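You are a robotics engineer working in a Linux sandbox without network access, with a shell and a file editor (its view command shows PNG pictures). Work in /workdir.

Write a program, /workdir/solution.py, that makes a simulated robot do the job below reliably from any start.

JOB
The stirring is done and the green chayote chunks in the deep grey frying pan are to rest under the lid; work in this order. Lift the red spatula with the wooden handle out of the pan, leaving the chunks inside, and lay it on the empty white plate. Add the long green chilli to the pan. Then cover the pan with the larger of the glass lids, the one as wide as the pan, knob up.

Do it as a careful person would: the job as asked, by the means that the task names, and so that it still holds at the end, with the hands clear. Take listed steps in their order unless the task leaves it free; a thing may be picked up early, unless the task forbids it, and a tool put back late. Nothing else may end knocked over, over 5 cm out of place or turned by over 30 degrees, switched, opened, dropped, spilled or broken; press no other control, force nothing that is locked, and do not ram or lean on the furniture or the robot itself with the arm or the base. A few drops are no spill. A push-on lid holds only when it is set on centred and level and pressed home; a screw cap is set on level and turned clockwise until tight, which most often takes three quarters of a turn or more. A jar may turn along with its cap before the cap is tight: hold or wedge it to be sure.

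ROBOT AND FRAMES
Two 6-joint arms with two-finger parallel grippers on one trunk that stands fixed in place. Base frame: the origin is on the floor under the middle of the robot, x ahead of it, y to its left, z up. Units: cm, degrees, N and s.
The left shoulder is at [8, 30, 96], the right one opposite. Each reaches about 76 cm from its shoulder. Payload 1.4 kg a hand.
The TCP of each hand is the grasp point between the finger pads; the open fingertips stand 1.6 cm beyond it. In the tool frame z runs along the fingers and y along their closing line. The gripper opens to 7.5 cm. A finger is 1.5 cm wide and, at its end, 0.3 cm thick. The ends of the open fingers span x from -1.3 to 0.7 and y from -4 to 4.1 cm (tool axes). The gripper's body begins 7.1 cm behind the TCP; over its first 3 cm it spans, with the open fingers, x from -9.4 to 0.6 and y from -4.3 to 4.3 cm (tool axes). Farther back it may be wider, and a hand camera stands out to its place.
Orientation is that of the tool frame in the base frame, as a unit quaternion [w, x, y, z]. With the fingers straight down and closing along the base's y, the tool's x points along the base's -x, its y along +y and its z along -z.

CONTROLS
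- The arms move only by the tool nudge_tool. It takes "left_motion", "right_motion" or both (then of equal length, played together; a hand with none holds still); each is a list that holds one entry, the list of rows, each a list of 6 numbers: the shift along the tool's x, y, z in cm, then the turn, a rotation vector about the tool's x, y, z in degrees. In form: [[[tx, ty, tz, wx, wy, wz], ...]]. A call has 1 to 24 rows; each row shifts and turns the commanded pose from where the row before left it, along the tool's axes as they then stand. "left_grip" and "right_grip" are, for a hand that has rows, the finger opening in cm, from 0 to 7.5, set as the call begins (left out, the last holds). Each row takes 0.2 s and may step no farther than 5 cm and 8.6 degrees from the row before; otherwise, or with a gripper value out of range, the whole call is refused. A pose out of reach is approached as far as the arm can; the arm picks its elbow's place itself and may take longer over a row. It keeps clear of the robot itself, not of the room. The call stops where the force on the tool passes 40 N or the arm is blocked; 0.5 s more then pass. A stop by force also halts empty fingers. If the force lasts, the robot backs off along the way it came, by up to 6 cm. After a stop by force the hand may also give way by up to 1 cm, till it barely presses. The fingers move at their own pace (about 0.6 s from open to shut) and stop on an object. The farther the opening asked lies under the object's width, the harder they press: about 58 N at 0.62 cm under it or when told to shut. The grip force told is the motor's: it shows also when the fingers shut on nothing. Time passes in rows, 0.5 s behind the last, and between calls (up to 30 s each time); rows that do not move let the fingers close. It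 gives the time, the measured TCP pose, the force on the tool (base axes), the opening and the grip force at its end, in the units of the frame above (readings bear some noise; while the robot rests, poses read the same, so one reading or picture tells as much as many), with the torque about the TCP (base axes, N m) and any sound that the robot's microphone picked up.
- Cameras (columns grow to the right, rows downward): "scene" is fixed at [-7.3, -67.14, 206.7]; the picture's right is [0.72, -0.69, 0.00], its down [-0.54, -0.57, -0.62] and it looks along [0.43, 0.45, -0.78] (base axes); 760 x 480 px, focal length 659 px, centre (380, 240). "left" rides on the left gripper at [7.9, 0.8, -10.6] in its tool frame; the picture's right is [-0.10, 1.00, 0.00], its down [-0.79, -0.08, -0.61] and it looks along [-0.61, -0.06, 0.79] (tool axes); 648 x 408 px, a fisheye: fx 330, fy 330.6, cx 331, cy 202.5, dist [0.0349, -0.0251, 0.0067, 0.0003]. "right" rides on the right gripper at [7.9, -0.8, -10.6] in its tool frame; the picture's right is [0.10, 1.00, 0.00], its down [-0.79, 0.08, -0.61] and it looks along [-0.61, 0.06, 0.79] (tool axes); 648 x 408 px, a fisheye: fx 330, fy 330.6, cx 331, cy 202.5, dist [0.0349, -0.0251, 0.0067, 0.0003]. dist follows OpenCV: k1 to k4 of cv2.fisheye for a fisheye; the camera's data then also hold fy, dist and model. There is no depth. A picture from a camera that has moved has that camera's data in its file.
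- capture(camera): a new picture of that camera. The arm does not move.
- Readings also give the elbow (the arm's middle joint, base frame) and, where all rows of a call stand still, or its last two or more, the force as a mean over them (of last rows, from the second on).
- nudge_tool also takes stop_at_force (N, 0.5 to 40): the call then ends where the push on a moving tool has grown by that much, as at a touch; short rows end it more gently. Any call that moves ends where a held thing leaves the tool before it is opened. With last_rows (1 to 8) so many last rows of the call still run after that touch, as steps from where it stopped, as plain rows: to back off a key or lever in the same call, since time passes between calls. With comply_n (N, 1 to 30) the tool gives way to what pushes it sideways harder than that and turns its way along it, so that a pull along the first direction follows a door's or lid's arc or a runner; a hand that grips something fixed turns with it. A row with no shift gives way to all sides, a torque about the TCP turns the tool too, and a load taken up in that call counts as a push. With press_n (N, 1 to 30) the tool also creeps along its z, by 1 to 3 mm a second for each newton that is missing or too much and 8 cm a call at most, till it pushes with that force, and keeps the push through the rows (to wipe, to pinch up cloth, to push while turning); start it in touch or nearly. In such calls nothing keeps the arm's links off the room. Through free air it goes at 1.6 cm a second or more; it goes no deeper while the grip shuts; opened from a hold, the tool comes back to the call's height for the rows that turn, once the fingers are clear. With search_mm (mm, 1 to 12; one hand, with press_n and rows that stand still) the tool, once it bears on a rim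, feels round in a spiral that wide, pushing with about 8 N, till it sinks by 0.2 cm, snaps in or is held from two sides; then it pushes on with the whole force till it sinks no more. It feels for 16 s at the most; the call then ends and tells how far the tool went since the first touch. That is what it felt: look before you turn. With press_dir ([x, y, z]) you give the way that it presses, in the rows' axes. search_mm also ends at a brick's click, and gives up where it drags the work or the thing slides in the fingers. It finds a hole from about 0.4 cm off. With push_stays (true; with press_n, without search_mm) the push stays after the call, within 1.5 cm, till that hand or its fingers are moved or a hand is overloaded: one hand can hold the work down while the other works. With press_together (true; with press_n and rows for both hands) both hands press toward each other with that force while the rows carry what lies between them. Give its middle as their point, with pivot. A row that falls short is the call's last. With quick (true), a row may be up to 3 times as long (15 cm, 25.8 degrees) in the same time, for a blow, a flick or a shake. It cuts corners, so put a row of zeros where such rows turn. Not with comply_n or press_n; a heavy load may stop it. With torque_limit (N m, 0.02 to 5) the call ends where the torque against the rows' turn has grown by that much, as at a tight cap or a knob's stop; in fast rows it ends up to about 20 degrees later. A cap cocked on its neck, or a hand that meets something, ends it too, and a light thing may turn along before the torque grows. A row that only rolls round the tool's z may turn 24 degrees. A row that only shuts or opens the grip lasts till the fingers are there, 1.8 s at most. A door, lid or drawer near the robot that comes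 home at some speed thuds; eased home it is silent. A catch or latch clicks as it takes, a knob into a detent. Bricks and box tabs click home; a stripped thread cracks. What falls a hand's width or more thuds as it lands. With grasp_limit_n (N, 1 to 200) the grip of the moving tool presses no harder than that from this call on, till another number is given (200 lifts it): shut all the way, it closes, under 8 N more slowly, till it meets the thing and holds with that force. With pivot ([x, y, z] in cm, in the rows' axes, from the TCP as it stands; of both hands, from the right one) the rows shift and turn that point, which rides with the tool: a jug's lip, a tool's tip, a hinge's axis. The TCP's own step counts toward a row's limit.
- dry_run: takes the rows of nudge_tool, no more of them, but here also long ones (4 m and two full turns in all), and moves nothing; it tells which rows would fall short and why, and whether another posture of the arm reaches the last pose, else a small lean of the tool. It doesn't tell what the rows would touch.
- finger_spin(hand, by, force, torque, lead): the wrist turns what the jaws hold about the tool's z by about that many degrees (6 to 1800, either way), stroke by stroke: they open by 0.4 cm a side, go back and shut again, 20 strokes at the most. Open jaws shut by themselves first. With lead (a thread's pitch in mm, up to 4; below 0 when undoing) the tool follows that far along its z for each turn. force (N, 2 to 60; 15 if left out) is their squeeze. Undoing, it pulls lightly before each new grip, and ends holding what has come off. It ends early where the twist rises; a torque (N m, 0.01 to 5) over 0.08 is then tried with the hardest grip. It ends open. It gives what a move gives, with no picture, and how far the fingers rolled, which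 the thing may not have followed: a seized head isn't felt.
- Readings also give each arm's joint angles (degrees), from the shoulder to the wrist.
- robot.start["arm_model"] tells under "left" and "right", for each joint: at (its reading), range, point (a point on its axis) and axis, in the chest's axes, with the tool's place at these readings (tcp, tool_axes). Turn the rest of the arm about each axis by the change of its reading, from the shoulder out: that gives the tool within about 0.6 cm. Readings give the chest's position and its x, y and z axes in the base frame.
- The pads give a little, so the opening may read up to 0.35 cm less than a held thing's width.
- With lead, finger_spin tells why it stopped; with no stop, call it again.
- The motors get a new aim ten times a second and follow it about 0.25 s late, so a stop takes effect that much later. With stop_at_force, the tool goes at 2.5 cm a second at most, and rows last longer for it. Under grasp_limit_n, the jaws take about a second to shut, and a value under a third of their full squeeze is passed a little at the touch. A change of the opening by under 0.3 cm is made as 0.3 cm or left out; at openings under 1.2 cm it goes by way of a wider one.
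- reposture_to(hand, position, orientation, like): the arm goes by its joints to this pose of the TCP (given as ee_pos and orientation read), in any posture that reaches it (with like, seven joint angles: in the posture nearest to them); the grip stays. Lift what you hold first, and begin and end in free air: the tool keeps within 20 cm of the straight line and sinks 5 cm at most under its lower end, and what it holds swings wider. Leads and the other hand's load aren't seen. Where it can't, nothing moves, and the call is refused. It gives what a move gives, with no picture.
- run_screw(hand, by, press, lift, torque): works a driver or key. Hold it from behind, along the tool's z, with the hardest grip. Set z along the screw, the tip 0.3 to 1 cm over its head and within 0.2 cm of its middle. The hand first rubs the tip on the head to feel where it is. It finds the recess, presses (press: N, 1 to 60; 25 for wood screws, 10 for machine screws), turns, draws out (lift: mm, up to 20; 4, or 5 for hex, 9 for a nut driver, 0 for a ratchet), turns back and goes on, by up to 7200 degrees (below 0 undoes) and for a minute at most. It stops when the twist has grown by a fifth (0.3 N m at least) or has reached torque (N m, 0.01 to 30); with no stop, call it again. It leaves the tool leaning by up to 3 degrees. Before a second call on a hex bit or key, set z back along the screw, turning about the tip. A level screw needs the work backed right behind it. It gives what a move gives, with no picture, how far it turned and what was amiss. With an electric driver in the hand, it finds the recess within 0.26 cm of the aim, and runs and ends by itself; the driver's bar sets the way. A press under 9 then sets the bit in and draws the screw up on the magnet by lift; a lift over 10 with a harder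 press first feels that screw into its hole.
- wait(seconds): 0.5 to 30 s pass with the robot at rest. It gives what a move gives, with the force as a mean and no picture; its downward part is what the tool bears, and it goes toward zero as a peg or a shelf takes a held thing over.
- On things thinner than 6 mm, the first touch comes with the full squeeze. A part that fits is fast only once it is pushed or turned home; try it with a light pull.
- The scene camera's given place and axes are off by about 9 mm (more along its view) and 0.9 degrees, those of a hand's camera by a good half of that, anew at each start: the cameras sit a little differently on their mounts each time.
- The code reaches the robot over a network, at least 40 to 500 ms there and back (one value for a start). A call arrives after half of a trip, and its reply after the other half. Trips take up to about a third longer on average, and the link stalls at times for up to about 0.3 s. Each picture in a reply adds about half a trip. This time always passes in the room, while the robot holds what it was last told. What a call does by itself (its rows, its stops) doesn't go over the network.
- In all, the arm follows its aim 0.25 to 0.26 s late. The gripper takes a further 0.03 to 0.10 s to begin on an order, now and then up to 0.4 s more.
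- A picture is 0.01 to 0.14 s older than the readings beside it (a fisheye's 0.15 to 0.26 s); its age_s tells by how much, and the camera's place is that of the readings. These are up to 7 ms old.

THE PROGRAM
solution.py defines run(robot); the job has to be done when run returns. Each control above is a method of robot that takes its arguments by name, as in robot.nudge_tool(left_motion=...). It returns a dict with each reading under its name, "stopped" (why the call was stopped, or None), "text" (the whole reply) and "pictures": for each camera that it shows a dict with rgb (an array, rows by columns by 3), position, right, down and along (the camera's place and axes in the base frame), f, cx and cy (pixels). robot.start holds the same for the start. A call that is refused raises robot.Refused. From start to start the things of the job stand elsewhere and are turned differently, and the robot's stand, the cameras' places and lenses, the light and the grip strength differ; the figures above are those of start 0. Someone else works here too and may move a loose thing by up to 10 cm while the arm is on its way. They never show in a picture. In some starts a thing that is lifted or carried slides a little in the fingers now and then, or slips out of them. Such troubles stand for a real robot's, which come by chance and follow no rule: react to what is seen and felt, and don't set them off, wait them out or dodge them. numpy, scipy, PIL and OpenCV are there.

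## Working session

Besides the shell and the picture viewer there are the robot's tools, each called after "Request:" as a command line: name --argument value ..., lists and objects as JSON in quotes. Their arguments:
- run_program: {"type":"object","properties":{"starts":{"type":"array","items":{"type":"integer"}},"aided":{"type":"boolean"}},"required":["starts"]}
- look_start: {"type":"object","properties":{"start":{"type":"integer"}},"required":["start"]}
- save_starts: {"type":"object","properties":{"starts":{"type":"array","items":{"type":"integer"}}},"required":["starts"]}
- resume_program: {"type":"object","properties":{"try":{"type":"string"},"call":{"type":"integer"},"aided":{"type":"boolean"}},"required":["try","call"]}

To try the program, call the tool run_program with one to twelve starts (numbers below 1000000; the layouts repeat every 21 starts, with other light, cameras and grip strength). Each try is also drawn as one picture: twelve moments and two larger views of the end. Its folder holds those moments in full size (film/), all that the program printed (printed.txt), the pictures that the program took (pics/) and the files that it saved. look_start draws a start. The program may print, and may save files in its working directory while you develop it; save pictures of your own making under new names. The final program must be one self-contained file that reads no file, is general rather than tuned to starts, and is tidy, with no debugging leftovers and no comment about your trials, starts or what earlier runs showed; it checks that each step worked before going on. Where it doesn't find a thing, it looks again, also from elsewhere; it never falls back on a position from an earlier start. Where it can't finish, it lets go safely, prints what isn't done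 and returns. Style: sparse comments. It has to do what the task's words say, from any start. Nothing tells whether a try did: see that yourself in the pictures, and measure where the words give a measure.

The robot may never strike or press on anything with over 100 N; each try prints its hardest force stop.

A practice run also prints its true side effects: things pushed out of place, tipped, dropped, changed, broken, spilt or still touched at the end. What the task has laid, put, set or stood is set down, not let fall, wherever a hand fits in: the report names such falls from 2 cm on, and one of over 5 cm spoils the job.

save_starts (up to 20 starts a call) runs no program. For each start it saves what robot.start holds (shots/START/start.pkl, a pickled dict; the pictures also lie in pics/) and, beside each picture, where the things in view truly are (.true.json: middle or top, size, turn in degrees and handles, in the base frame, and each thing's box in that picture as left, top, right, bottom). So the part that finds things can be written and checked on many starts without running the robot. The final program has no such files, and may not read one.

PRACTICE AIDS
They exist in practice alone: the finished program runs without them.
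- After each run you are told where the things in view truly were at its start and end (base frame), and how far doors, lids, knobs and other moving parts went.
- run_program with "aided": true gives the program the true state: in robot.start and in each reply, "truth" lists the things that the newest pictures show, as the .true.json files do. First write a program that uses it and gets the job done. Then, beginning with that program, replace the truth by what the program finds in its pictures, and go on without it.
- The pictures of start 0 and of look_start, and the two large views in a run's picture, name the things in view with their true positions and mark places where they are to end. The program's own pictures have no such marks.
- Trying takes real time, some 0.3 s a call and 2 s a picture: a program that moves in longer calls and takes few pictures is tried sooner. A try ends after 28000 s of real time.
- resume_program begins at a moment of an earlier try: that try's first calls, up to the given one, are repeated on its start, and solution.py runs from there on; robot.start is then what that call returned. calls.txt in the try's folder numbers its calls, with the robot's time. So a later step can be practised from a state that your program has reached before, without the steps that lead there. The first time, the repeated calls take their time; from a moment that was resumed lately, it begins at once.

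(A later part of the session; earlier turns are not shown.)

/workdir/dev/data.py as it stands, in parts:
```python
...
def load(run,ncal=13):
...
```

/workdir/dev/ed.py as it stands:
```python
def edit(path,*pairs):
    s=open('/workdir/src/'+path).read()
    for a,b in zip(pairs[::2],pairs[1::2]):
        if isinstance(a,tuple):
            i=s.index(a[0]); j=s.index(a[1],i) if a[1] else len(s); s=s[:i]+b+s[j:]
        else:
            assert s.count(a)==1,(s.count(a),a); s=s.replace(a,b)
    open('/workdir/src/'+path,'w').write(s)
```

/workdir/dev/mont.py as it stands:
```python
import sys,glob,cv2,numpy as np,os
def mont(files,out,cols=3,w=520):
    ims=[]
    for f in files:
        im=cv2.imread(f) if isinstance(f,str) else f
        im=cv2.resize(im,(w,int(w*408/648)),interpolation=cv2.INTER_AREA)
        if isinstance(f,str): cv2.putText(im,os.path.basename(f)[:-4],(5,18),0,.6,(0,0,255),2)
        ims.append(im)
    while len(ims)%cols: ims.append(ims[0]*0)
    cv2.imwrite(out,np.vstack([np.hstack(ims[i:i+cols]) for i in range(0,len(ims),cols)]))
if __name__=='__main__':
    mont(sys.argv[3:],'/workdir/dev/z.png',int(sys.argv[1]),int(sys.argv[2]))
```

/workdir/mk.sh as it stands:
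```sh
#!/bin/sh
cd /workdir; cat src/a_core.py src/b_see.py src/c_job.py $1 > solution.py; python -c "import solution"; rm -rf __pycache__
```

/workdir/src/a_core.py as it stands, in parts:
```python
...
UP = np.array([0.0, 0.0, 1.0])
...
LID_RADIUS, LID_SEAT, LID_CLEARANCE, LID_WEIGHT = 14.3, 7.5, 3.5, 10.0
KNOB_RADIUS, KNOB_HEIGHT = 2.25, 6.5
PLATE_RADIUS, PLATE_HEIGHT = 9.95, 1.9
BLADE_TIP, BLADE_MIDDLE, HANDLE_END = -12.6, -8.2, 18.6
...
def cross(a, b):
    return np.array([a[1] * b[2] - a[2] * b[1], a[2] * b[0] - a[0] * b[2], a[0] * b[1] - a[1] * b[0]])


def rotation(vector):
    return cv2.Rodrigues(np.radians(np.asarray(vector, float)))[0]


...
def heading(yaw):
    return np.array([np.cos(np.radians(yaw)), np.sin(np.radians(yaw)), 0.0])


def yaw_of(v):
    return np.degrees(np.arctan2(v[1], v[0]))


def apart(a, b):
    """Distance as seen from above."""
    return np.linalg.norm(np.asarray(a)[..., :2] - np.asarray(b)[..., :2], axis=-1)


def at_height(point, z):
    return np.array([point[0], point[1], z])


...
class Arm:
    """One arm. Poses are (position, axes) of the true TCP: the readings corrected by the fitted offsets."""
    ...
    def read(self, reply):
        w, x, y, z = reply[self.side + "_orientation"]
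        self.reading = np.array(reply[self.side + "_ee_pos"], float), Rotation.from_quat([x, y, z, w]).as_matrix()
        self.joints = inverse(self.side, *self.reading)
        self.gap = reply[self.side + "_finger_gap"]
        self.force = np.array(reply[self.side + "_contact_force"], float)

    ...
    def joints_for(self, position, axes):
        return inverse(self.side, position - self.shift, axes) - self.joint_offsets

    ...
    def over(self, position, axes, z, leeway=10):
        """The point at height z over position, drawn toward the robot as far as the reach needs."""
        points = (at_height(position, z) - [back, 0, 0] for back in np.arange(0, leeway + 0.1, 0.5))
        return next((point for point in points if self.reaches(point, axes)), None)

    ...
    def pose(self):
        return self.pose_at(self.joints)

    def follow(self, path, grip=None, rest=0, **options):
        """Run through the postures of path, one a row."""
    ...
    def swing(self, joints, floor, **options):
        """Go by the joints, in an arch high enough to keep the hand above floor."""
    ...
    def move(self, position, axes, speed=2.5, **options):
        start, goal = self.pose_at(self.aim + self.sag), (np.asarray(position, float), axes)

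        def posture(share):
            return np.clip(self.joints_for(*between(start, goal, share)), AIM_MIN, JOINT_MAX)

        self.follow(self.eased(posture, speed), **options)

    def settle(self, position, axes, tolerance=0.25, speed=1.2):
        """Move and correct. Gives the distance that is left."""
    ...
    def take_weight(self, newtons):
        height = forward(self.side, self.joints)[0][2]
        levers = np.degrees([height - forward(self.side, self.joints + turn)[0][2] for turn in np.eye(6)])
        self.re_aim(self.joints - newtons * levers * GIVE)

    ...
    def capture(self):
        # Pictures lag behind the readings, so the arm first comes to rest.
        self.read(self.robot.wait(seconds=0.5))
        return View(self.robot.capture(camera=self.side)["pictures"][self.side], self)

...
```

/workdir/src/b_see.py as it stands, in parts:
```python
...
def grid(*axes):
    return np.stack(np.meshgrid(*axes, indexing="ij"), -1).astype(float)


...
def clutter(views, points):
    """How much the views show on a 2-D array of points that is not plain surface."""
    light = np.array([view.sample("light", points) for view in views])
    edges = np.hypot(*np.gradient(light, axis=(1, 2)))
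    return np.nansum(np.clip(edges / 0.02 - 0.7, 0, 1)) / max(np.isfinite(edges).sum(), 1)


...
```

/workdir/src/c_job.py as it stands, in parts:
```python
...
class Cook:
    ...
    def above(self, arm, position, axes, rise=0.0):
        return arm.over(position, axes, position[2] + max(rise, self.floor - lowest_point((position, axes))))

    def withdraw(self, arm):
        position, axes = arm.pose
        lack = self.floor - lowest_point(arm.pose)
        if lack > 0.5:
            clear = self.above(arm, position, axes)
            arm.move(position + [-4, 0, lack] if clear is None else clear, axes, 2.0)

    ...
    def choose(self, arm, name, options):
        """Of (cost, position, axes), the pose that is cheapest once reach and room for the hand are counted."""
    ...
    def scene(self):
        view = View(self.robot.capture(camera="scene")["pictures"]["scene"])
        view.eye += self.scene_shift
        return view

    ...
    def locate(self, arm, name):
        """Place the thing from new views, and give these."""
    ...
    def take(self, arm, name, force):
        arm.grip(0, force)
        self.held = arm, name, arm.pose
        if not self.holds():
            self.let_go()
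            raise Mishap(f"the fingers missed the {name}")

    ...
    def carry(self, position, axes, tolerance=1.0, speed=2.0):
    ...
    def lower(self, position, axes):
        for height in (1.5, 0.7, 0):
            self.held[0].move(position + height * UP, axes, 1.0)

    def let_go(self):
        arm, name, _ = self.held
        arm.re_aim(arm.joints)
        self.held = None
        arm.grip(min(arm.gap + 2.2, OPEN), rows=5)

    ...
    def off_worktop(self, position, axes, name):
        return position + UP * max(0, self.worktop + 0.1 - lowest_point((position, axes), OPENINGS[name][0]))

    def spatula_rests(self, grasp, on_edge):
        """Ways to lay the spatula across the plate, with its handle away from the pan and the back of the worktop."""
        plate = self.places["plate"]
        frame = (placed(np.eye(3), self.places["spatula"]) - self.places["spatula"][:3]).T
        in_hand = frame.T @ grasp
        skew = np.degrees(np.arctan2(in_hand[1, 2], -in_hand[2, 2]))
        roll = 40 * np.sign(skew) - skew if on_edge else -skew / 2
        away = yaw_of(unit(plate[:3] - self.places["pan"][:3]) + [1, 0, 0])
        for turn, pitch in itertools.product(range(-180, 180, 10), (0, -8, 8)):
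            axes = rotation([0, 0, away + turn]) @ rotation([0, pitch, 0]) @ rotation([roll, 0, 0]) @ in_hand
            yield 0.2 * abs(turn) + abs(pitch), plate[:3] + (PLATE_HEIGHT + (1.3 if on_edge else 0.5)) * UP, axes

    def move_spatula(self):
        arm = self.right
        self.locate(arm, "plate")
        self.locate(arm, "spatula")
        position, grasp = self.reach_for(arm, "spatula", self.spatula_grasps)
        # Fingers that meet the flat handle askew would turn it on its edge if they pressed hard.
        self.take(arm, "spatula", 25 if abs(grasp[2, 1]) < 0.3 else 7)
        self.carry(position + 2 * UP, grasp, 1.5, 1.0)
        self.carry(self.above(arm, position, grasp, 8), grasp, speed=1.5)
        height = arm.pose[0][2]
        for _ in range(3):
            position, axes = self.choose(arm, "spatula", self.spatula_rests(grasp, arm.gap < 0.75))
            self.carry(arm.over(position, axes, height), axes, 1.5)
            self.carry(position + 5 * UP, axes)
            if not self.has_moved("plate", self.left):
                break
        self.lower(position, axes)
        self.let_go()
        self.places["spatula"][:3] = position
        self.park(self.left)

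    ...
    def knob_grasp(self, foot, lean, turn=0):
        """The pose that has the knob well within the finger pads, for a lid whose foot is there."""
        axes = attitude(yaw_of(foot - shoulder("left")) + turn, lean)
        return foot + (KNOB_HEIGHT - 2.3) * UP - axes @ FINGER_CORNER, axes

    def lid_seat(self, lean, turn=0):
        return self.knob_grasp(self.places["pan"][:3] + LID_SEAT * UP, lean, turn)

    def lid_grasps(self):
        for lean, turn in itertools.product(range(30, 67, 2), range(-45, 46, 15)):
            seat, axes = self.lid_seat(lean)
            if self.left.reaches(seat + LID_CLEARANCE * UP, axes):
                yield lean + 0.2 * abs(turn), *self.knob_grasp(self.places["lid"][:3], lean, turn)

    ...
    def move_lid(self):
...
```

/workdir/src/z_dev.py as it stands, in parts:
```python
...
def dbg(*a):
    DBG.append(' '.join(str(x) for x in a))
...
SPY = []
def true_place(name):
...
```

View /workdir/dev/z.png

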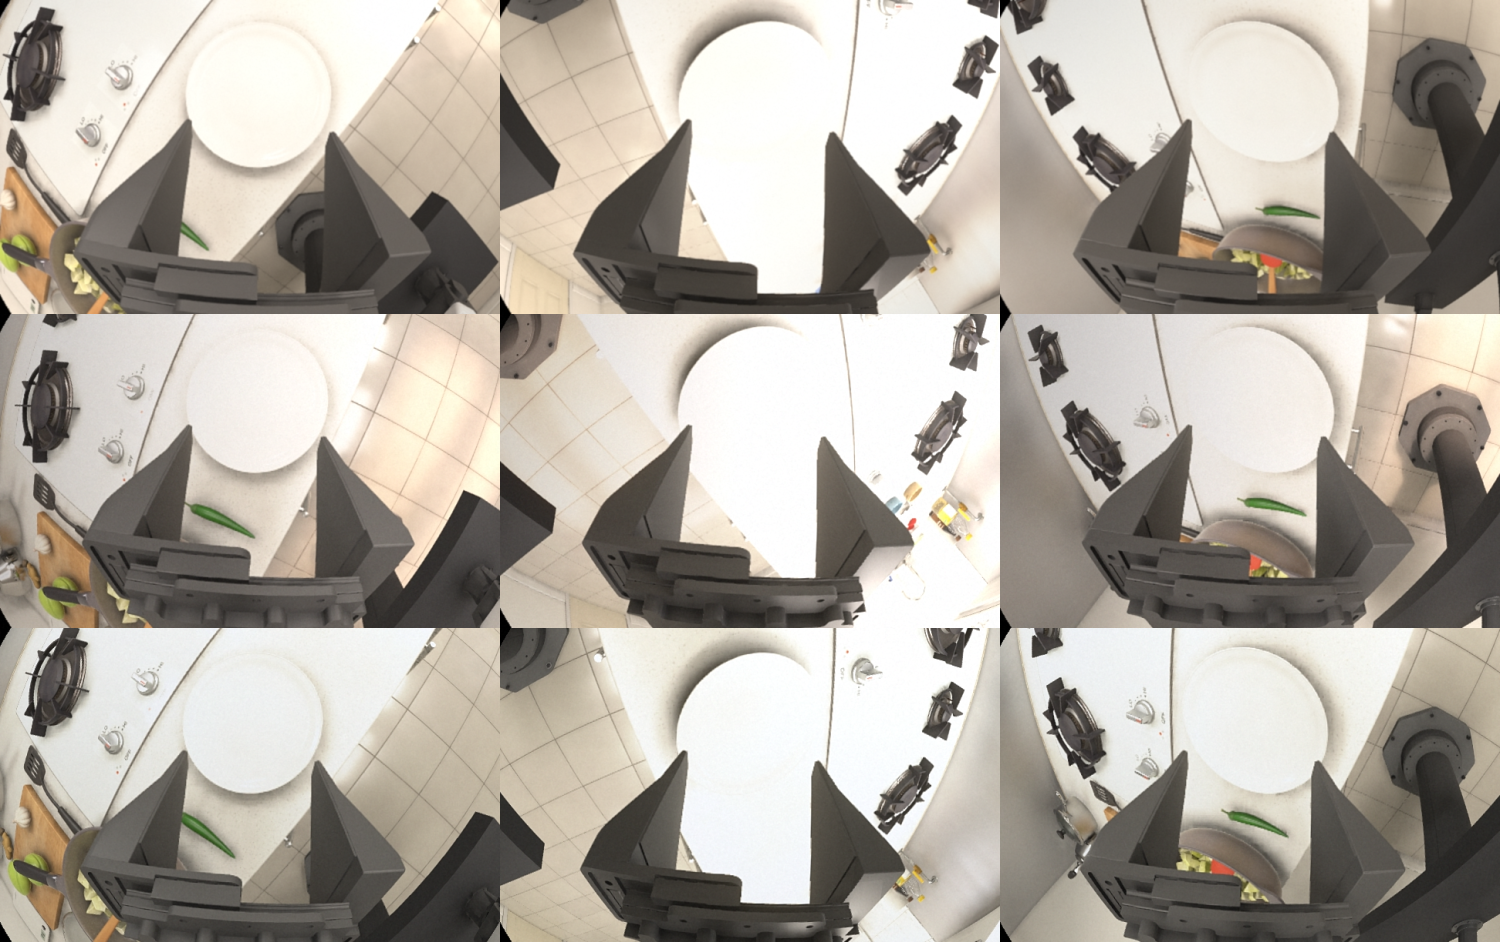

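```bash
cd /workdir && python - <<'EOF'
import sys; sys.path.insert(0,'/workdir/dev')
from ed import edit
edit('c_job.py',('    def spatula_rests','        plate = self.places'),'''    def spatula_rests(self, grasp, on_edge, views):
        """Ways to lay the spatula across the plate, with its handle over bare worktop."""
''',
('        away = yaw_of(','    def move_spatula'),'''        position = plate[:3] + (PLATE_HEIGHT + (1.3 if on_edge else 0.5)) * UP
        overhang = grid(np.arange(PLATE_RADIUS + 2, HANDLE_END + 2.5, 0.4), np.arange(-2.4, 2.5, 0.4), [1.5])[:, :, 0]
        for yaw in range(-180, 180, 10):
            crowded = clutter(views, plate[:3] + overhang @ rotation([0, 0, yaw]).T)
            for pitch in (0, -8, 8):
                axes = rotation([0, 0, yaw]) @ rotation([0, pitch, 0]) @ rotation([roll, 0, 0]) @ in_hand
                yield 200 * crowded ** 2 + abs(pitch) + 0.05 * abs(yaw + 30), position, axes

''',
'''        self.locate(arm, "plate")
        self.locate(arm, "spatula")''','''        plate_views = self.locate(arm, "plate")
        self.locate(arm, "spatula")''',
'self.spatula_rests(grasp, arm.gap < 0.75))','self.spatula_rests(grasp, arm.gap < 0.82, plate_views))',
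'self.worktop + 0.1 - lowest_point','self.worktop - lowest_point')
EOF
cat > src/exp.py <<'EOF'


_lop = Cook.lid_on_pan
def lid_on_pan(self):
    ok = _lop(self); pan = self.places['pan'].copy(); self.has_moved = lambda *a: False
    def res(tag):
        self.scene(); t = SPY[0].T['lid']; dbg('RES', tag, np.array(t['centre']) - true_place('pan')[:3], t['tilt'], true_place('pan'))
    def loc(arm, name):
        self.withdraw(arm); self.scene(); self.places['lid'] = true_place('lid') + [.25, 0, 0, 0, 0]
    self.locate = loc; self.still_there = lambda *a: True
    res('first')
    for off in ((1, 0), (0, 1.2), (-1.4, 0), (0, -1.2), (0, 0)):
        self.places['pan'] = true_place('pan') + [off[0] + .25, off[1], 0, 0, 0]
        self.move_lid(); res(off)
    return True
Cook.lid_on_pan = lid_on_pan
EOF
./mk.sh "src/z_dev.py src/exp.py"
```

```text
(no output)
```

Request:
run_program --starts '[0,3,20]' --aided true

```text
start 0: the program ran to its end; ended at 488 s after 292 calls; force stops 0; side effects: none; picture: runs/010_start0/film.png
truly, at the start (base frame, cm): red silicone spatula middle [52.9, 10.3, 97.0], turned -90.0 degrees; side plate middle [52.6, -35.6, 91.0], turned 30.0 degrees; chilli middle [50.0, -12.0, 91.1], turned 0.0 degrees; deep frying pan middle [60.7, 12.4, 95.1], turned 35.0 degrees; glass pan lid middle [54.0, 40.0, 93.7], turned -90.0 degrees; chayote chunk middle [48.0, 16.4, 92.1], turned 172.0 degrees; chayote chunk middle [46.9, 14.1, 92.3], turned 171.0 degrees; chayote chunk middle [45.5, 11.8, 91.9], turned 171.0 degrees; chayote chunk middle [42.7, 9.2, 92.0], turned 171.0 degrees; chayote chunk middle [44.1, 9.9, 92.1], turned 172.0 degrees; chayote chunk middle [52.1, 17.9, 92.0], turned 171.0 degrees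; chayote chunk middle [50.2, 15.1, 92.4], turned 171.0 degrees; chayote chunk middle [46.8, 9.7, 91.8], turned 171.0 degrees; chayote chunk middle [42.3, 6.4, 92.0], turned 174.0 degrees; chayote chunk middle [48.8, 11.1, 92.2], turned 171.0 degrees; chayote chunk middle [45.7, 7.8, 92.1], turned 174.0 degrees
truly, at the end (base frame, cm): red silicone spatula middle [53.7, -33.2, 92.6], turned -117.0 degrees; side plate middle [52.6, -35.6, 91.0], turned 30.0 degrees; chilli middle [49.5, 3.9, 94.2], turned 87.0 degrees; deep frying pan middle [60.8, 12.2, 95.1], turned 34.0 degrees; glass pan lid middle [53.1, 6.9, 101.2], turned -126.0 degrees; chayote chunk middle [48.2, 16.2, 91.9], turned 172.0 degrees; chayote chunk middle [47.1, 14.1, 92.2], turned 171.0 degrees; chayote chunk middle [45.7, 11.8, 91.8], turned 171.0 degrees; chayote chunk middle [42.8, 9.1, 91.8], turned 172.0 degrees; chayote chunk middle [44.2, 10.0, 92.1], turned 175.0 degrees; chayote chunk middle [52.4, 17.6, 91.8], turned 170.0 degrees; chayote chunk middle [50.3, 14.9, 92.3], turned 170.0 degrees; chayote chunk middle [42.5, 6.4, 91.9], turned 176.0 degrees; chayote chunk middle [47.0, 9.6, 91.7], turned 173.0 degrees; chayote chunk middle [48.9, 11.0, 92.2], turned 171.0 degrees; chayote chunk middle [50.1, 12.0, 91.5], turned 170.0 degrees
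truly, parts that move: middle burner knob turns from 0 (shut) to 170 (open) degrees: 0 at the start, 0 to 0 on the way, 0 at the end; left burner knob turns from 0 (shut) to 170 (open) degrees: 0 at the start, 0 to 0 on the way, 0 at the end; right burner knob turns from 0 (shut) to 170 (open) degrees: 0 at the start, 0 to 0 on the way, 0 at the end; kitchen scale tare button slides from 0 (shut) to 2 (open) mm: -0 at the start, -0 to -0 on the way, -0 at the end
The spatula is on the plate, the chilli is in the pan and the lid is on.

start 3: the program ran to its end; ended at 752 s after 395 calls; force stops 0; side effects: none; picture: runs/010_start3/film.png
truly, at the start (base frame, cm): red silicone spatula middle [57.9, 0.3, 97.0], turned -90.0 degrees; side plate middle [57.1, -40.2, 91.0], turned 37.0 degrees; chilli middle [55.0, -22.0, 91.1], turned 0.0 degrees; deep frying pan middle [65.7, 2.4, 95.1], turned 35.0 degrees; glass pan lid middle [59.0, 30.0, 93.7], turned -90.0 degrees; chayote chunk middle [53.0, 6.4, 92.1], turned 172.0 degrees; chayote chunk middle [57.1, 7.9, 92.0], turned 171.0 degrees; chayote chunk middle [62.1, -12.5, 92.4], turned 173.0 degrees; chayote chunk middle [51.9, 4.1, 92.3], turned 171.0 degrees; chayote chunk middle [55.5, -5.4, 91.9], turned 171.0 degrees; chayote chunk middle [55.2, 5.1, 92.4], turned 171.0 degrees; chayote chunk middle [63.0, -11.9, 92.3], turned 173.0 degrees; chayote chunk middle [50.5, 1.8, 91.9], turned 171.0 degrees; chayote chunk middle [59.3, 6.9, 91.9], turned 172.0 degrees; chayote chunk middle [63.0, -9.4, 92.0], turned 170.0 degrees; chayote chunk middle [53.8, 1.1, 92.2], turned 171.0 degrees
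truly, at the end (base frame, cm): red silicone spatula middle [58.1, -37.4, 92.6], turned -115.0 degrees; side plate middle [57.1, -40.2, 91.0], turned 37.0 degrees; chilli middle [54.2, -3.9, 94.3], turned -34.0 degrees; deep frying pan middle [66.1, 1.9, 95.1], turned 35.0 degrees; glass pan lid middle [57.8, -3.8, 101.6], turned -128.0 degrees; chayote chunk middle [52.2, -11.8, 92.0], turned 170.0 degrees; chayote chunk middle [49.1, -8.6, 92.3], turned 176.0 degrees; chayote chunk middle [50.9, -9.2, 91.7], turned 167.0 degrees; garlic bit middle [52.2, -9.3, 90.6], turned 171.0 degrees; chayote chunk middle [47.8, -4.0, 91.9], turned 173.0 degrees; chayote chunk middle [56.8, -13.2, 92.1], turned 165.0 degrees
truly, parts that move: middle burner knob turns from 0 (shut) to 170 (open) degrees: 0 at the start, 0 to 0 on the way, 0 at the end; left burner knob turns from 0 (shut) to 170 (open) degrees: 0 at the start, 0 to 0 on the way, 0 at the end; right burner knob turns from 0 (shut) to 170 (open) degrees: 0 at the start, 0 to 0 on the way, 0 at the end; kitchen scale tare button slides from 0 (shut) to 2 (open) mm: -0 at the start, -0 to -0 on the way, -0 at the end
Trying again: the spatula is caught on something
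Trying again: the spatula does not stay where it was seen
The spatula is on the plate, the chilli is in the pan and the lid is on.

start 20: the program ran to its end; ended at 582 s after 294 calls; force stops 0; side effects: none; picture: runs/010_start20/film.png
truly, at the start (base frame, cm): red silicone spatula middle [57.9, 10.3, 97.0], turned -90.0 degrees; side plate middle [58.9, -29.3, 91.0], turned 16.0 degrees; chilli middle [55.0, -12.0, 91.1], turned 0.0 degrees; deep frying pan middle [65.7, 12.4, 95.1], turned 35.0 degrees; glass pan lid middle [59.0, 40.0, 93.7], turned -90.0 degrees; chayote chunk middle [53.0, 16.4, 92.1], turned 172.0 degrees; chayote chunk middle [51.9, 14.1, 92.3], turned 171.0 degrees; chayote chunk middle [50.5, 11.8, 91.9], turned 171.0 degrees; chayote chunk middle [57.1, 17.9, 92.0], turned 171.0 degrees; chayote chunk middle [55.2, 15.1, 92.4], turned 171.0 degrees; chayote chunk middle [47.7, 9.2, 92.0], turned 171.0 degrees; chayote chunk middle [49.1, 9.9, 92.1], turned 172.0 degrees; chayote chunk middle [53.8, 11.1, 92.2], turned 171.0 degrees; chayote chunk middle [51.8, 9.7, 91.8], turned 171.0 degrees; chayote chunk middle [47.3, 6.4, 92.0], turned 174.0 degrees; chayote chunk middle [50.7, 7.8, 92.1], turned 174.0 degrees
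truly, at the end (base frame, cm): red silicone spatula middle [58.1, -26.7, 92.6], turned -104.0 degrees; side plate middle [58.9, -29.3, 91.0], turned 16.0 degrees; chilli middle [54.5, 6.0, 94.0], turned 72.0 degrees; deep frying pan middle [65.9, 12.2, 95.1], turned 34.0 degrees; glass pan lid middle [57.9, 6.3, 101.6], turned -120.0 degrees; chayote chunk middle [52.1, 14.1, 92.2], turned 171.0 degrees; chayote chunk middle [47.9, 9.2, 91.9], turned 170.0 degrees; chayote chunk middle [53.2, 16.2, 91.9], turned 172.0 degrees; chayote chunk middle [50.7, 11.8, 91.8], turned 171.0 degrees; chayote chunk middle [49.2, 10.0, 92.1], turned 173.0 degrees; chayote chunk middle [47.5, 6.5, 91.9], turned 173.0 degrees; chayote chunk middle [55.4, 14.9, 92.3], turned 168.0 degrees; chayote chunk middle [57.6, 17.5, 91.7], turned 170.0 degrees; chayote chunk middle [52.0, 9.6, 91.7], turned 172.0 degrees; chayote chunk middle [53.9, 11.1, 92.2], turned 172.0 degrees; chayote chunk middle [51.0, 7.8, 92.0], turned 175.0 degrees
truly, parts that move: middle burner knob turns from 0 (shut) to 170 (open) degrees: 0 at the start, 0 to 0 on the way, 0 at the end; left burner knob turns from 0 (shut) to 170 (open) degrees: 0 at the start, 0 to 0 on the way, 0 at the end; right burner knob turns from 0 (shut) to 170 (open) degrees: 0 at the start, 0 to 0 on the way, 0 at the end; kitchen scale tare button slides from 0 (shut) to 2 (open) mm: -0 at the start, -0 to -0 on the way, -0 at the end
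The spatula is on the plate, the chilli is in the pan and the lid is on.
```

```bash
cd /workdir; for s in 0 3 20; do echo == $s; grep -E '^(RES|EXC|HAS|STILL|FIND lid|CHOOSE sp)' runs/010_start$s/dbg.txt | cut -c1-150; grep -A1 'take spatula' runs/010_start$s/dbg.txt | tail -1; done
```

```text
== 0
FIND lid lllllllrrrrrrr [54.38 40.19 89.88  0.    0.  ] score 0.29 err [ 0.38  0.19 -0.12  0.    0.  ]
CHOOSE spatula [53.04  7.52 96.63] ylr [ 90.  33. -24.] [ 39.  51.  41.  49.  80. -52.]
STILL_THERE spatula True [-0.38 -0.06] 0.89
CHOOSE spatula [ 52.88 -36.    92.28] ylr [ 65.  22. -13.] [ -8.  31.  80.  51.  75. -70.]
STILL_THERE plate True [-0.25  0.38] 0.45
HAS_MOVED plate False
STILL_THERE chilli True [0.19 0.12] 0.85
STILL_THERE pan False [-0.75 -0.19] 0.24
STILL_THERE pan False [-0.19 -0.07] 0.18
STILL_THERE pan False [ 0.31 -0.12] 0.12
HAS_MOVED pan False
FIND lid lll [54.25 40.12 90.06  0.    0.  ] score 0.45 err [0.25 0.12 0.06 0.   0.  ]
STILL_THERE lid True [0.56 0.31] 0.56
STILL_THERE pan True [ 0.19 -1.18] 0.28
HAS_MOVED pan False
FIND lid lll [54.19  7.07 97.12  0.    0.  ] score 0.32 err [ 0.39 -0.03 -0.78  0.    0.  ]
RES first [ 0.79  0.16 11.6 ] 4 [53.11  6.94 90.   34.    0.  ]
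RES (1, 0) [ 1.29 -0.24 11.6 ] 7 [53.11  6.94 90.   34.    0.  ]
RES (0, 1.2) [ 0.49  0.56 11.6 ] 4 [53.11  6.94 90.   34.    0.  ]
RES (-1.4, 0) [-1.91 -0.34 11.8 ] 4 [53.11  6.94 90.   34.    0.  ]
RES (0, -1.2) [-0.31 -1.34 11.6 ] 5 [53.11  6.94 90.   34.    0.  ]
RES (0, 0) [-0.01 -0.04 11.2 ] 0 [53.11  6.94 90.   34.    0.  ]
  #76 t141.6 r7 [53.34, 7.67, 95.92] F [3 3 2] g 1.27 7  | spatula [52.9, 10.3, 96.8] y-87 t11 z93.3
== 3
FIND lid lllllllrrrrrrr [59.   29.69 90.25  0.    0.  ] score 0.28 err [-0.   -0.31  0.25  0.    0.  ]
CHOOSE spatula [58.25 -2.37 96.31] ylr [ 90.  27. -27.] [ 27.  52.  40.  55.  77. -67.]
STILL_THERE spatula True [0.   0.82] 0.89
CHOOSE spatula [ 57.38 -40.5   92.65] ylr [ 65.  17. -14.] [-11.  50.  46.  69.  77. -78.]
EXC carry Mishap('the spatula is caught on something')
EXC move_spatula Mishap('the spatula is caught on something')
CHOOSE spatula [57.49 -2.45 95.93] ylr [ 92.  30. -24.] [ 26.  52.  41.  56.  71. -69.]
STILL_THERE spatula False [-0.12  1.25] 0.89
CHOOSE spatula [57.49 -2.53 95.8 ] ylr [ 92.  30. -24.] [ 26.  51.  42.  56.  71. -69.]
STILL_THERE spatula False [0.   1.69] 0.89
CHOOSE spatula [57.51 -2.58 95.81] ylr [ 92.  30. -24.] [ 26.  51.  42.  56.  71. -69.]
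STILL_THERE spatula False [-0.06  1.62] 0.89
EXC reach_for Mishap('the spatula does not stay where it was seen')
EXC move_spatula Mishap('the spatula does not stay where it was seen')
CHOOSE spatula [57.46 -2.53 95.95] ylr [ 92.  30. -24.] [ 26.  51.  41.  56.  71. -69.]
STILL_THERE spatula True [-0.06  0.75] 0.89
CHOOSE spatula [ 57.38 -40.5   93.45] ylr [ 66.  15. -41.] [ -8.  26.  96.  17.  85. -80.]
STILL_THERE plate True [ 0.   -0.38] 0.52
HAS_MOVED plate False
STILL_THERE chilli True [0.31 0.12] 0.89
STILL_THERE pan True [0.62 0.06] 0.28
HAS_MOVED pan False
FIND lid lll [59.31 30.18 89.88  0.    0.  ] score 0.48 err [ 0.31  0.18 -0.12  0.    0.  ]
STILL_THERE lid True [ 0.06 -0.18] 0.43
STILL_THERE pan False [ 1.25 -2.57] 0.33
STILL_THERE pan True [-0.06  0.12] 0.25
HAS_MOVED pan False
FIND lid lll [58.81 -2.86 94.12  0.    0.  ] score 0.35 err [ 0.81  0.14 -3.38  0.    0.  ]
RES first [-0.11  0.06 11.2 ] 0 [58.11 -3.06 90.   34.    0.  ]
RES (1, 0) [ 1.09 -0.74 11.6 ] 5 [58.11 -3.06 90.   34.    0.  ]
RES (0, 1.2) [-0.9   0.99 11.6 ] 7 [58.4  -3.39 90.   35.    0.  ]
RES (-1.4, 0) [-1.    0.09 11.6 ] 5 [58.4  -3.39 90.   35.    0.  ]
RES (0, -1.2) [-0.1  -1.11 11.6 ] 4 [58.4  -3.39 90.   35.    0.  ]
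RES (0, 0) [-0.6  -0.41 11.6 ] 4 [58.4  -3.39 90.   35.    0.  ]
  #177 t358.9 r7 [58.27, -2.94, 95.2] F [1 1 1] g 1.21 4  | spatula [57.1, 0.3, 97.1] y-86 t20 z93.0
== 20
FIND lid lllllllrrrrrrr [59.56 40.19 90.12  0.    0.  ] score 0.26 err [0.56 0.19 0.12 0.   0.  ]
CHOOSE spatula [58.35  7.58 96.19] ylr [ 89.  30. -36.] [ 37.  55.  40.  40.  84. -60.]
STILL_THERE spatula True [0.   0.94] 0.89
CHOOSE spatula [ 58.94 -29.62  93.33] ylr [ 79.  15. -42.] [  3.  24.  99.  12.  83. -80.]
STILL_THERE plate True [0.31 0.  ] 0.79
HAS_MOVED plate False
STILL_THERE chilli True [0.   0.12] 0.89
STILL_THERE pan True [0.12 0.38] 0.32
HAS_MOVED pan False
FIND lid lll [59.5  40.19 89.94  0.    0.  ] score 0.44 err [ 0.5   0.19 -0.06  0.    0.  ]
STILL_THERE lid True [-0.25 -0.06] 0.42
STILL_THERE pan True [ 0.62 -0.93] 0.4
HAS_MOVED pan False
FIND lid lll [58.56  7.07 94.31  0.    0.  ] score 0.37 err [ 0.36  0.17 -3.19  0.    0.  ]
RES first [ 0.09 -0.04 11.2 ] 0 [58.11  6.94 90.   34.    0.  ]
RES (1, 0) [ 1.19 -0.84 11.6 ] 5 [58.11  6.94 90.   34.    0.  ]
RES (0, 1.2) [ 0.29  1.26 11.6 ] 5 [58.11  6.94 90.   34.    0.  ]
RES (-1.4, 0) [-1.71  0.86 11.8 ] 12 [58.11  6.94 90.   34.    0.  ]
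RES (0, -1.2) [-0.41 -0.64 11.6 ] 3 [58.11  6.94 90.   34.    0.  ]
RES (0, 0) [-0.11 -0.64 11.7 ] 3 [58.11  6.94 90.   34.    0.  ]
  #75 t160.9 r7 [58.86, 7.54, 96.4] F [6 4 3] g 0.7 5  | spatula [57.7, 10.1, 97.6] y-85 t49 z93.0
```

```bash
cd /workdir && for s in 0 3; do grep -A2 -m1 '> move_lid' runs/010_start$s/dbg.txt; done; grep -B14 -m1 'EXC carry' runs/010_start3/dbg.txt | cut -c1-170; head -3 runs/010_start0/calls.txt
cat > src/exp_base.py <<'EOF'

def bare(robot, side):
    a = Arm.__new__(Arm); a.robot, a.side = robot, side; a.read(robot.start); a.home = a.aim = a.joints; a.sag = np.zeros(6)
    a.joint_offsets, a.shift = map(np.array, CAL[int(round(true_place('pan')[0]))]); return a
def _run(robot):
    robot.capture(camera='scene'); T = robot.T
    c = Cook.__new__(Cook); c.robot = robot; arm = c.left = bare(robot, 'left'); c.worktop = 90; c.held = None
    c.places = {n: true_place(n) for n in ('pan', 'lid')}
    p, A = c.choose(arm, 'lid', c.lid_grasps()); lean = np.degrees(np.arccos(-A[2, 2]))
    arm.swing(arm.joints_for(c.above(arm, p, A), A), c.floor); arm.move(p + 1.5 * UP - 2 * A[:, 2], A); arm.settle(p, A)
    c.take(arm, 'lid', 200); arm.take_weight(LID_WEIGHT); s, B = c.lid_seat(lean); h = s[2] + 3.5
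    c.carry(arm.over(p, A, h), A, .7, 1.2); c.carry(arm.over(s, B, h), B, .5)
    def state(): t = T['lid']; return np.array(t['centre']) - true_place('pan')[:3], t['tilt']
    for name, f in STRATS.items():
        out = []
        for r, a in OFFS:
            c.places['pan'] = pan = true_place('pan'); s, B = c.lid_seat(lean)
            e = at_height(np.array(T['lid']['centre']) - arm.pose[0], 0); s = s - e + r * heading(a)
            try:
                c.carry(s + 3 * UP, B, .5); t0 = state()[1]
                f(c, arm, s, B); c.let_go()
            except Mishap as m:
                dbg('MISHAP', m); c.let_go()
            d, t = state(); mv = apart(pan, true_place('pan')); dbg('RES', name, r, a, t0, d, t, round(mv, 1)); out.append(('S' if d[2] < 11.35 and t < 2 else str(t)) + ('*' if mv > .4 else ''))
            p, B = c.knob_grasp(true_place('lid')[:3], lean)
            arm.settle(p, B); c.take(arm, 'lid', 200)
            arm.take_weight(LID_WEIGHT); c.carry(p + 3.5 * UP, B, .7, 1.2)
            if T['lid']['tilt'] > 2:
                p, A = c.knob_grasp(c.places['lid'][:3], lean); c.carry(arm.over(p, A, h + 1), A); c.carry(p + 2 * UP, A); c.lower(p, A); c.let_go()
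                p, A = c.knob_grasp(true_place('lid')[:3], lean); arm.settle(p, A); c.take(arm, 'lid', 200); arm.take_weight(LID_WEIGHT); c.carry(arm.over(p, A, h), A, .7, 1.2)
            c.carry(arm.over(*c.lid_seat(lean), h), c.lid_seat(lean)[1], .7)
        print(name, ' '.join(out))
EOF
python - <<'EOF' >> src/exp_base.py
import sys; sys.path.insert(0,'/workdir/dev')
from data import *
C={}
for r,k in(('010_start0',53),('010_start3',58)):
    V,A=load(r,14); a=A['left']
    for d in (-2,-1,0,1,2): C[k+d]=(a.joint_offsets.round(3).tolist(),a.shift.round(3).tolist())
print('CAL =',C)
EOF
cat > src/exp.py <<'EOF'
OFFS = [(.4, 0), (.4, 120), (.4, 240), (.8, 45), (.8, 135), (.8, 225), (.8, 315), (1.2, 90), (1.2, 200)]
def s_search(c, arm, s, B):
    arm.settle(s + 1.2 * UP, B, .2)
    arm.follow([], rest=3, press_n=6, search_mm=10, press_dir=(-B[2]).tolist()); arm.aim = arm.joints; arm.sag = np.zeros(6)
def tilted(s, B, direction, tilt):
    R = rotation(tilt * cross(UP, direction)); foot = s - (KNOB_HEIGHT - .6) * UP
    return foot + R @ (s - foot), R @ B
def s_tilt(c, arm, s, B):
    d = B[:, 1]
    def go(push, z, tilt, speed=.5):
        p, A = tilted(s, B, d, tilt); arm.move(p + push * d + z * UP, A, speed)
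    go(-1.5, 2.5, 5, 1); go(-1.5, 1.2, 5); go(-1.5, .3, 5)
    path = [(x, 0, 5) for x in np.linspace(-1.2, 1.8, 8)] + [(1.8, z, t) for z, t in zip(np.linspace(0, -1, 12), np.linspace(5, -.5, 12))] + [(1, -1.3, 0), (.3, -1.5, 0)]
    arm.follow([arm.joints_for(tilted(s, B, d, t)[0] + x * d + z * UP, tilted(s, B, d, t)[1]) for x, z, t in path])
def nut(amp, tilt, lead, down, turns=3):
    def f(c, arm, s, B):
        c.lower(s + .3 * UP, B); path = []
        for u in np.linspace(0, 1, 49)[1:]:
            k = min(1, 4 * u, 4 * (1 - u)); a = 360 * turns * u
            p, A = tilted(s, B, heading(a + lead), tilt * k); path.append(arm.joints_for(p + amp * k * heading(a) - down * UP, A))
        arm.follow(path)
    return f
STRATS = {'none': lambda c, arm, s, B: c.lower(s, B), 'tilt': s_tilt, 'nut0': nut(1, 2, 0, .3), 'nut90': nut(1, 2, 90, .3), 'flat': nut(.8, 0, 0, 0, 4)}
EOF
./mk.sh "src/z_dev.py src/exp_base.py src/exp.py"
```

```text
> move_lid
  #141 t248.8 r19 [27.35, -32.99, 118.09] F [0 1 3] g 7.48 0 
  #142 t253.3 l19 [46.85, 36.53, 117.53] F [-6  2 -6] g 7.5 0 
> move_lid
  #235 t466.1 r20 [27.49, -32.76, 117.93] F [2 0 4] g 7.51 0 
  #236 t470.8 l19 [49.09, 31.63, 117.58] F [-4 -3 -3] g 7.51 0 
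> take spatula
  #75 t156.0 r7 [58.79, -2.81, 94.89] F [-1 -1  1] g 1.3 5  | spatula [57.6, 0.2, 96.8] y-87 t11 z93.3
  #76 t157.7 r4 [58.82, -2.77, 97.46] F [2 1 2] g 1.3 5  | spatula [57.5, 0.2, 99.4] y-87 t11 z95.9
CARRY [ 0.07  0.03 -0.22] sag [-0.07  0.8  -1.61  0.9   0.11  0.08]
  #77 t160.0 r7 [54.43, -2.92, 102.94] F [ 0 -1 -3] g 1.3 5  | spatula [53.2, 0.1, 104.8] y-87 t11 z101.3
  #78 t161.7 r2 [53.99, -3.03, 104.43] F [6 2 3] g 1.3 5  | spatula [52.7, -0.1, 106.1] y-87 t10 z102.7
CARRY [-0.21 -0.15  0.1 ] sag [-0.3   0.77 -0.04  0.29 -0.31 -0.22]
CHOOSE spatula [ 57.38 -40.5   92.65] ylr [ 65.  17. -14.] [-11.  50.  46.  69.  77. -78.]
  #79 t166.8 r21 [48.47, -39.65, 105.18] F [-1  1 -1] g 1.3 5  | spatula [49.2, -37.3, 106.5] y-116 t14 z105.1 | bit [51.3, -7.5, 90.6] y171 t0 z90.5
CARRY [-0.04  0.29  0.55] sag [-0.01  0.08  0.41 -0.14 -0.08  0.06]
  #80 t172.5 r24 [57.01, -40.19, 94.71] F [ 1 -1 -1] g 1.3 5  | spatula [58.2, -38.0, 97.2] y-116 t16 z95.7
  #81 t175.0 r8 [57.28, -40.19, 94.49] F [ 1  0 -1] g 1.3 5  | spatula [57.5, -37.8, 95.3] y-117 t18 z93.9
  #82 t177.4 r8 [57.18, -40.07, 94.35] F [-1  1 -1] g 1.3 5  | spatula [57.4, -37.7, 95.2] y-117 t19 z93.7
  #83 t180.1 r9 [57.33, -40.09, 94.84] F [-3  1 -1] g 1.3 5  | spatula [57.6, -37.8, 95.8] y-117 t18 z94.4
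EXC carry Mishap('the spatula is caught on something')
1 1.6 s nudge_tool
2 3.9 s nudge_tool
3 5.6 s nudge_tool
```

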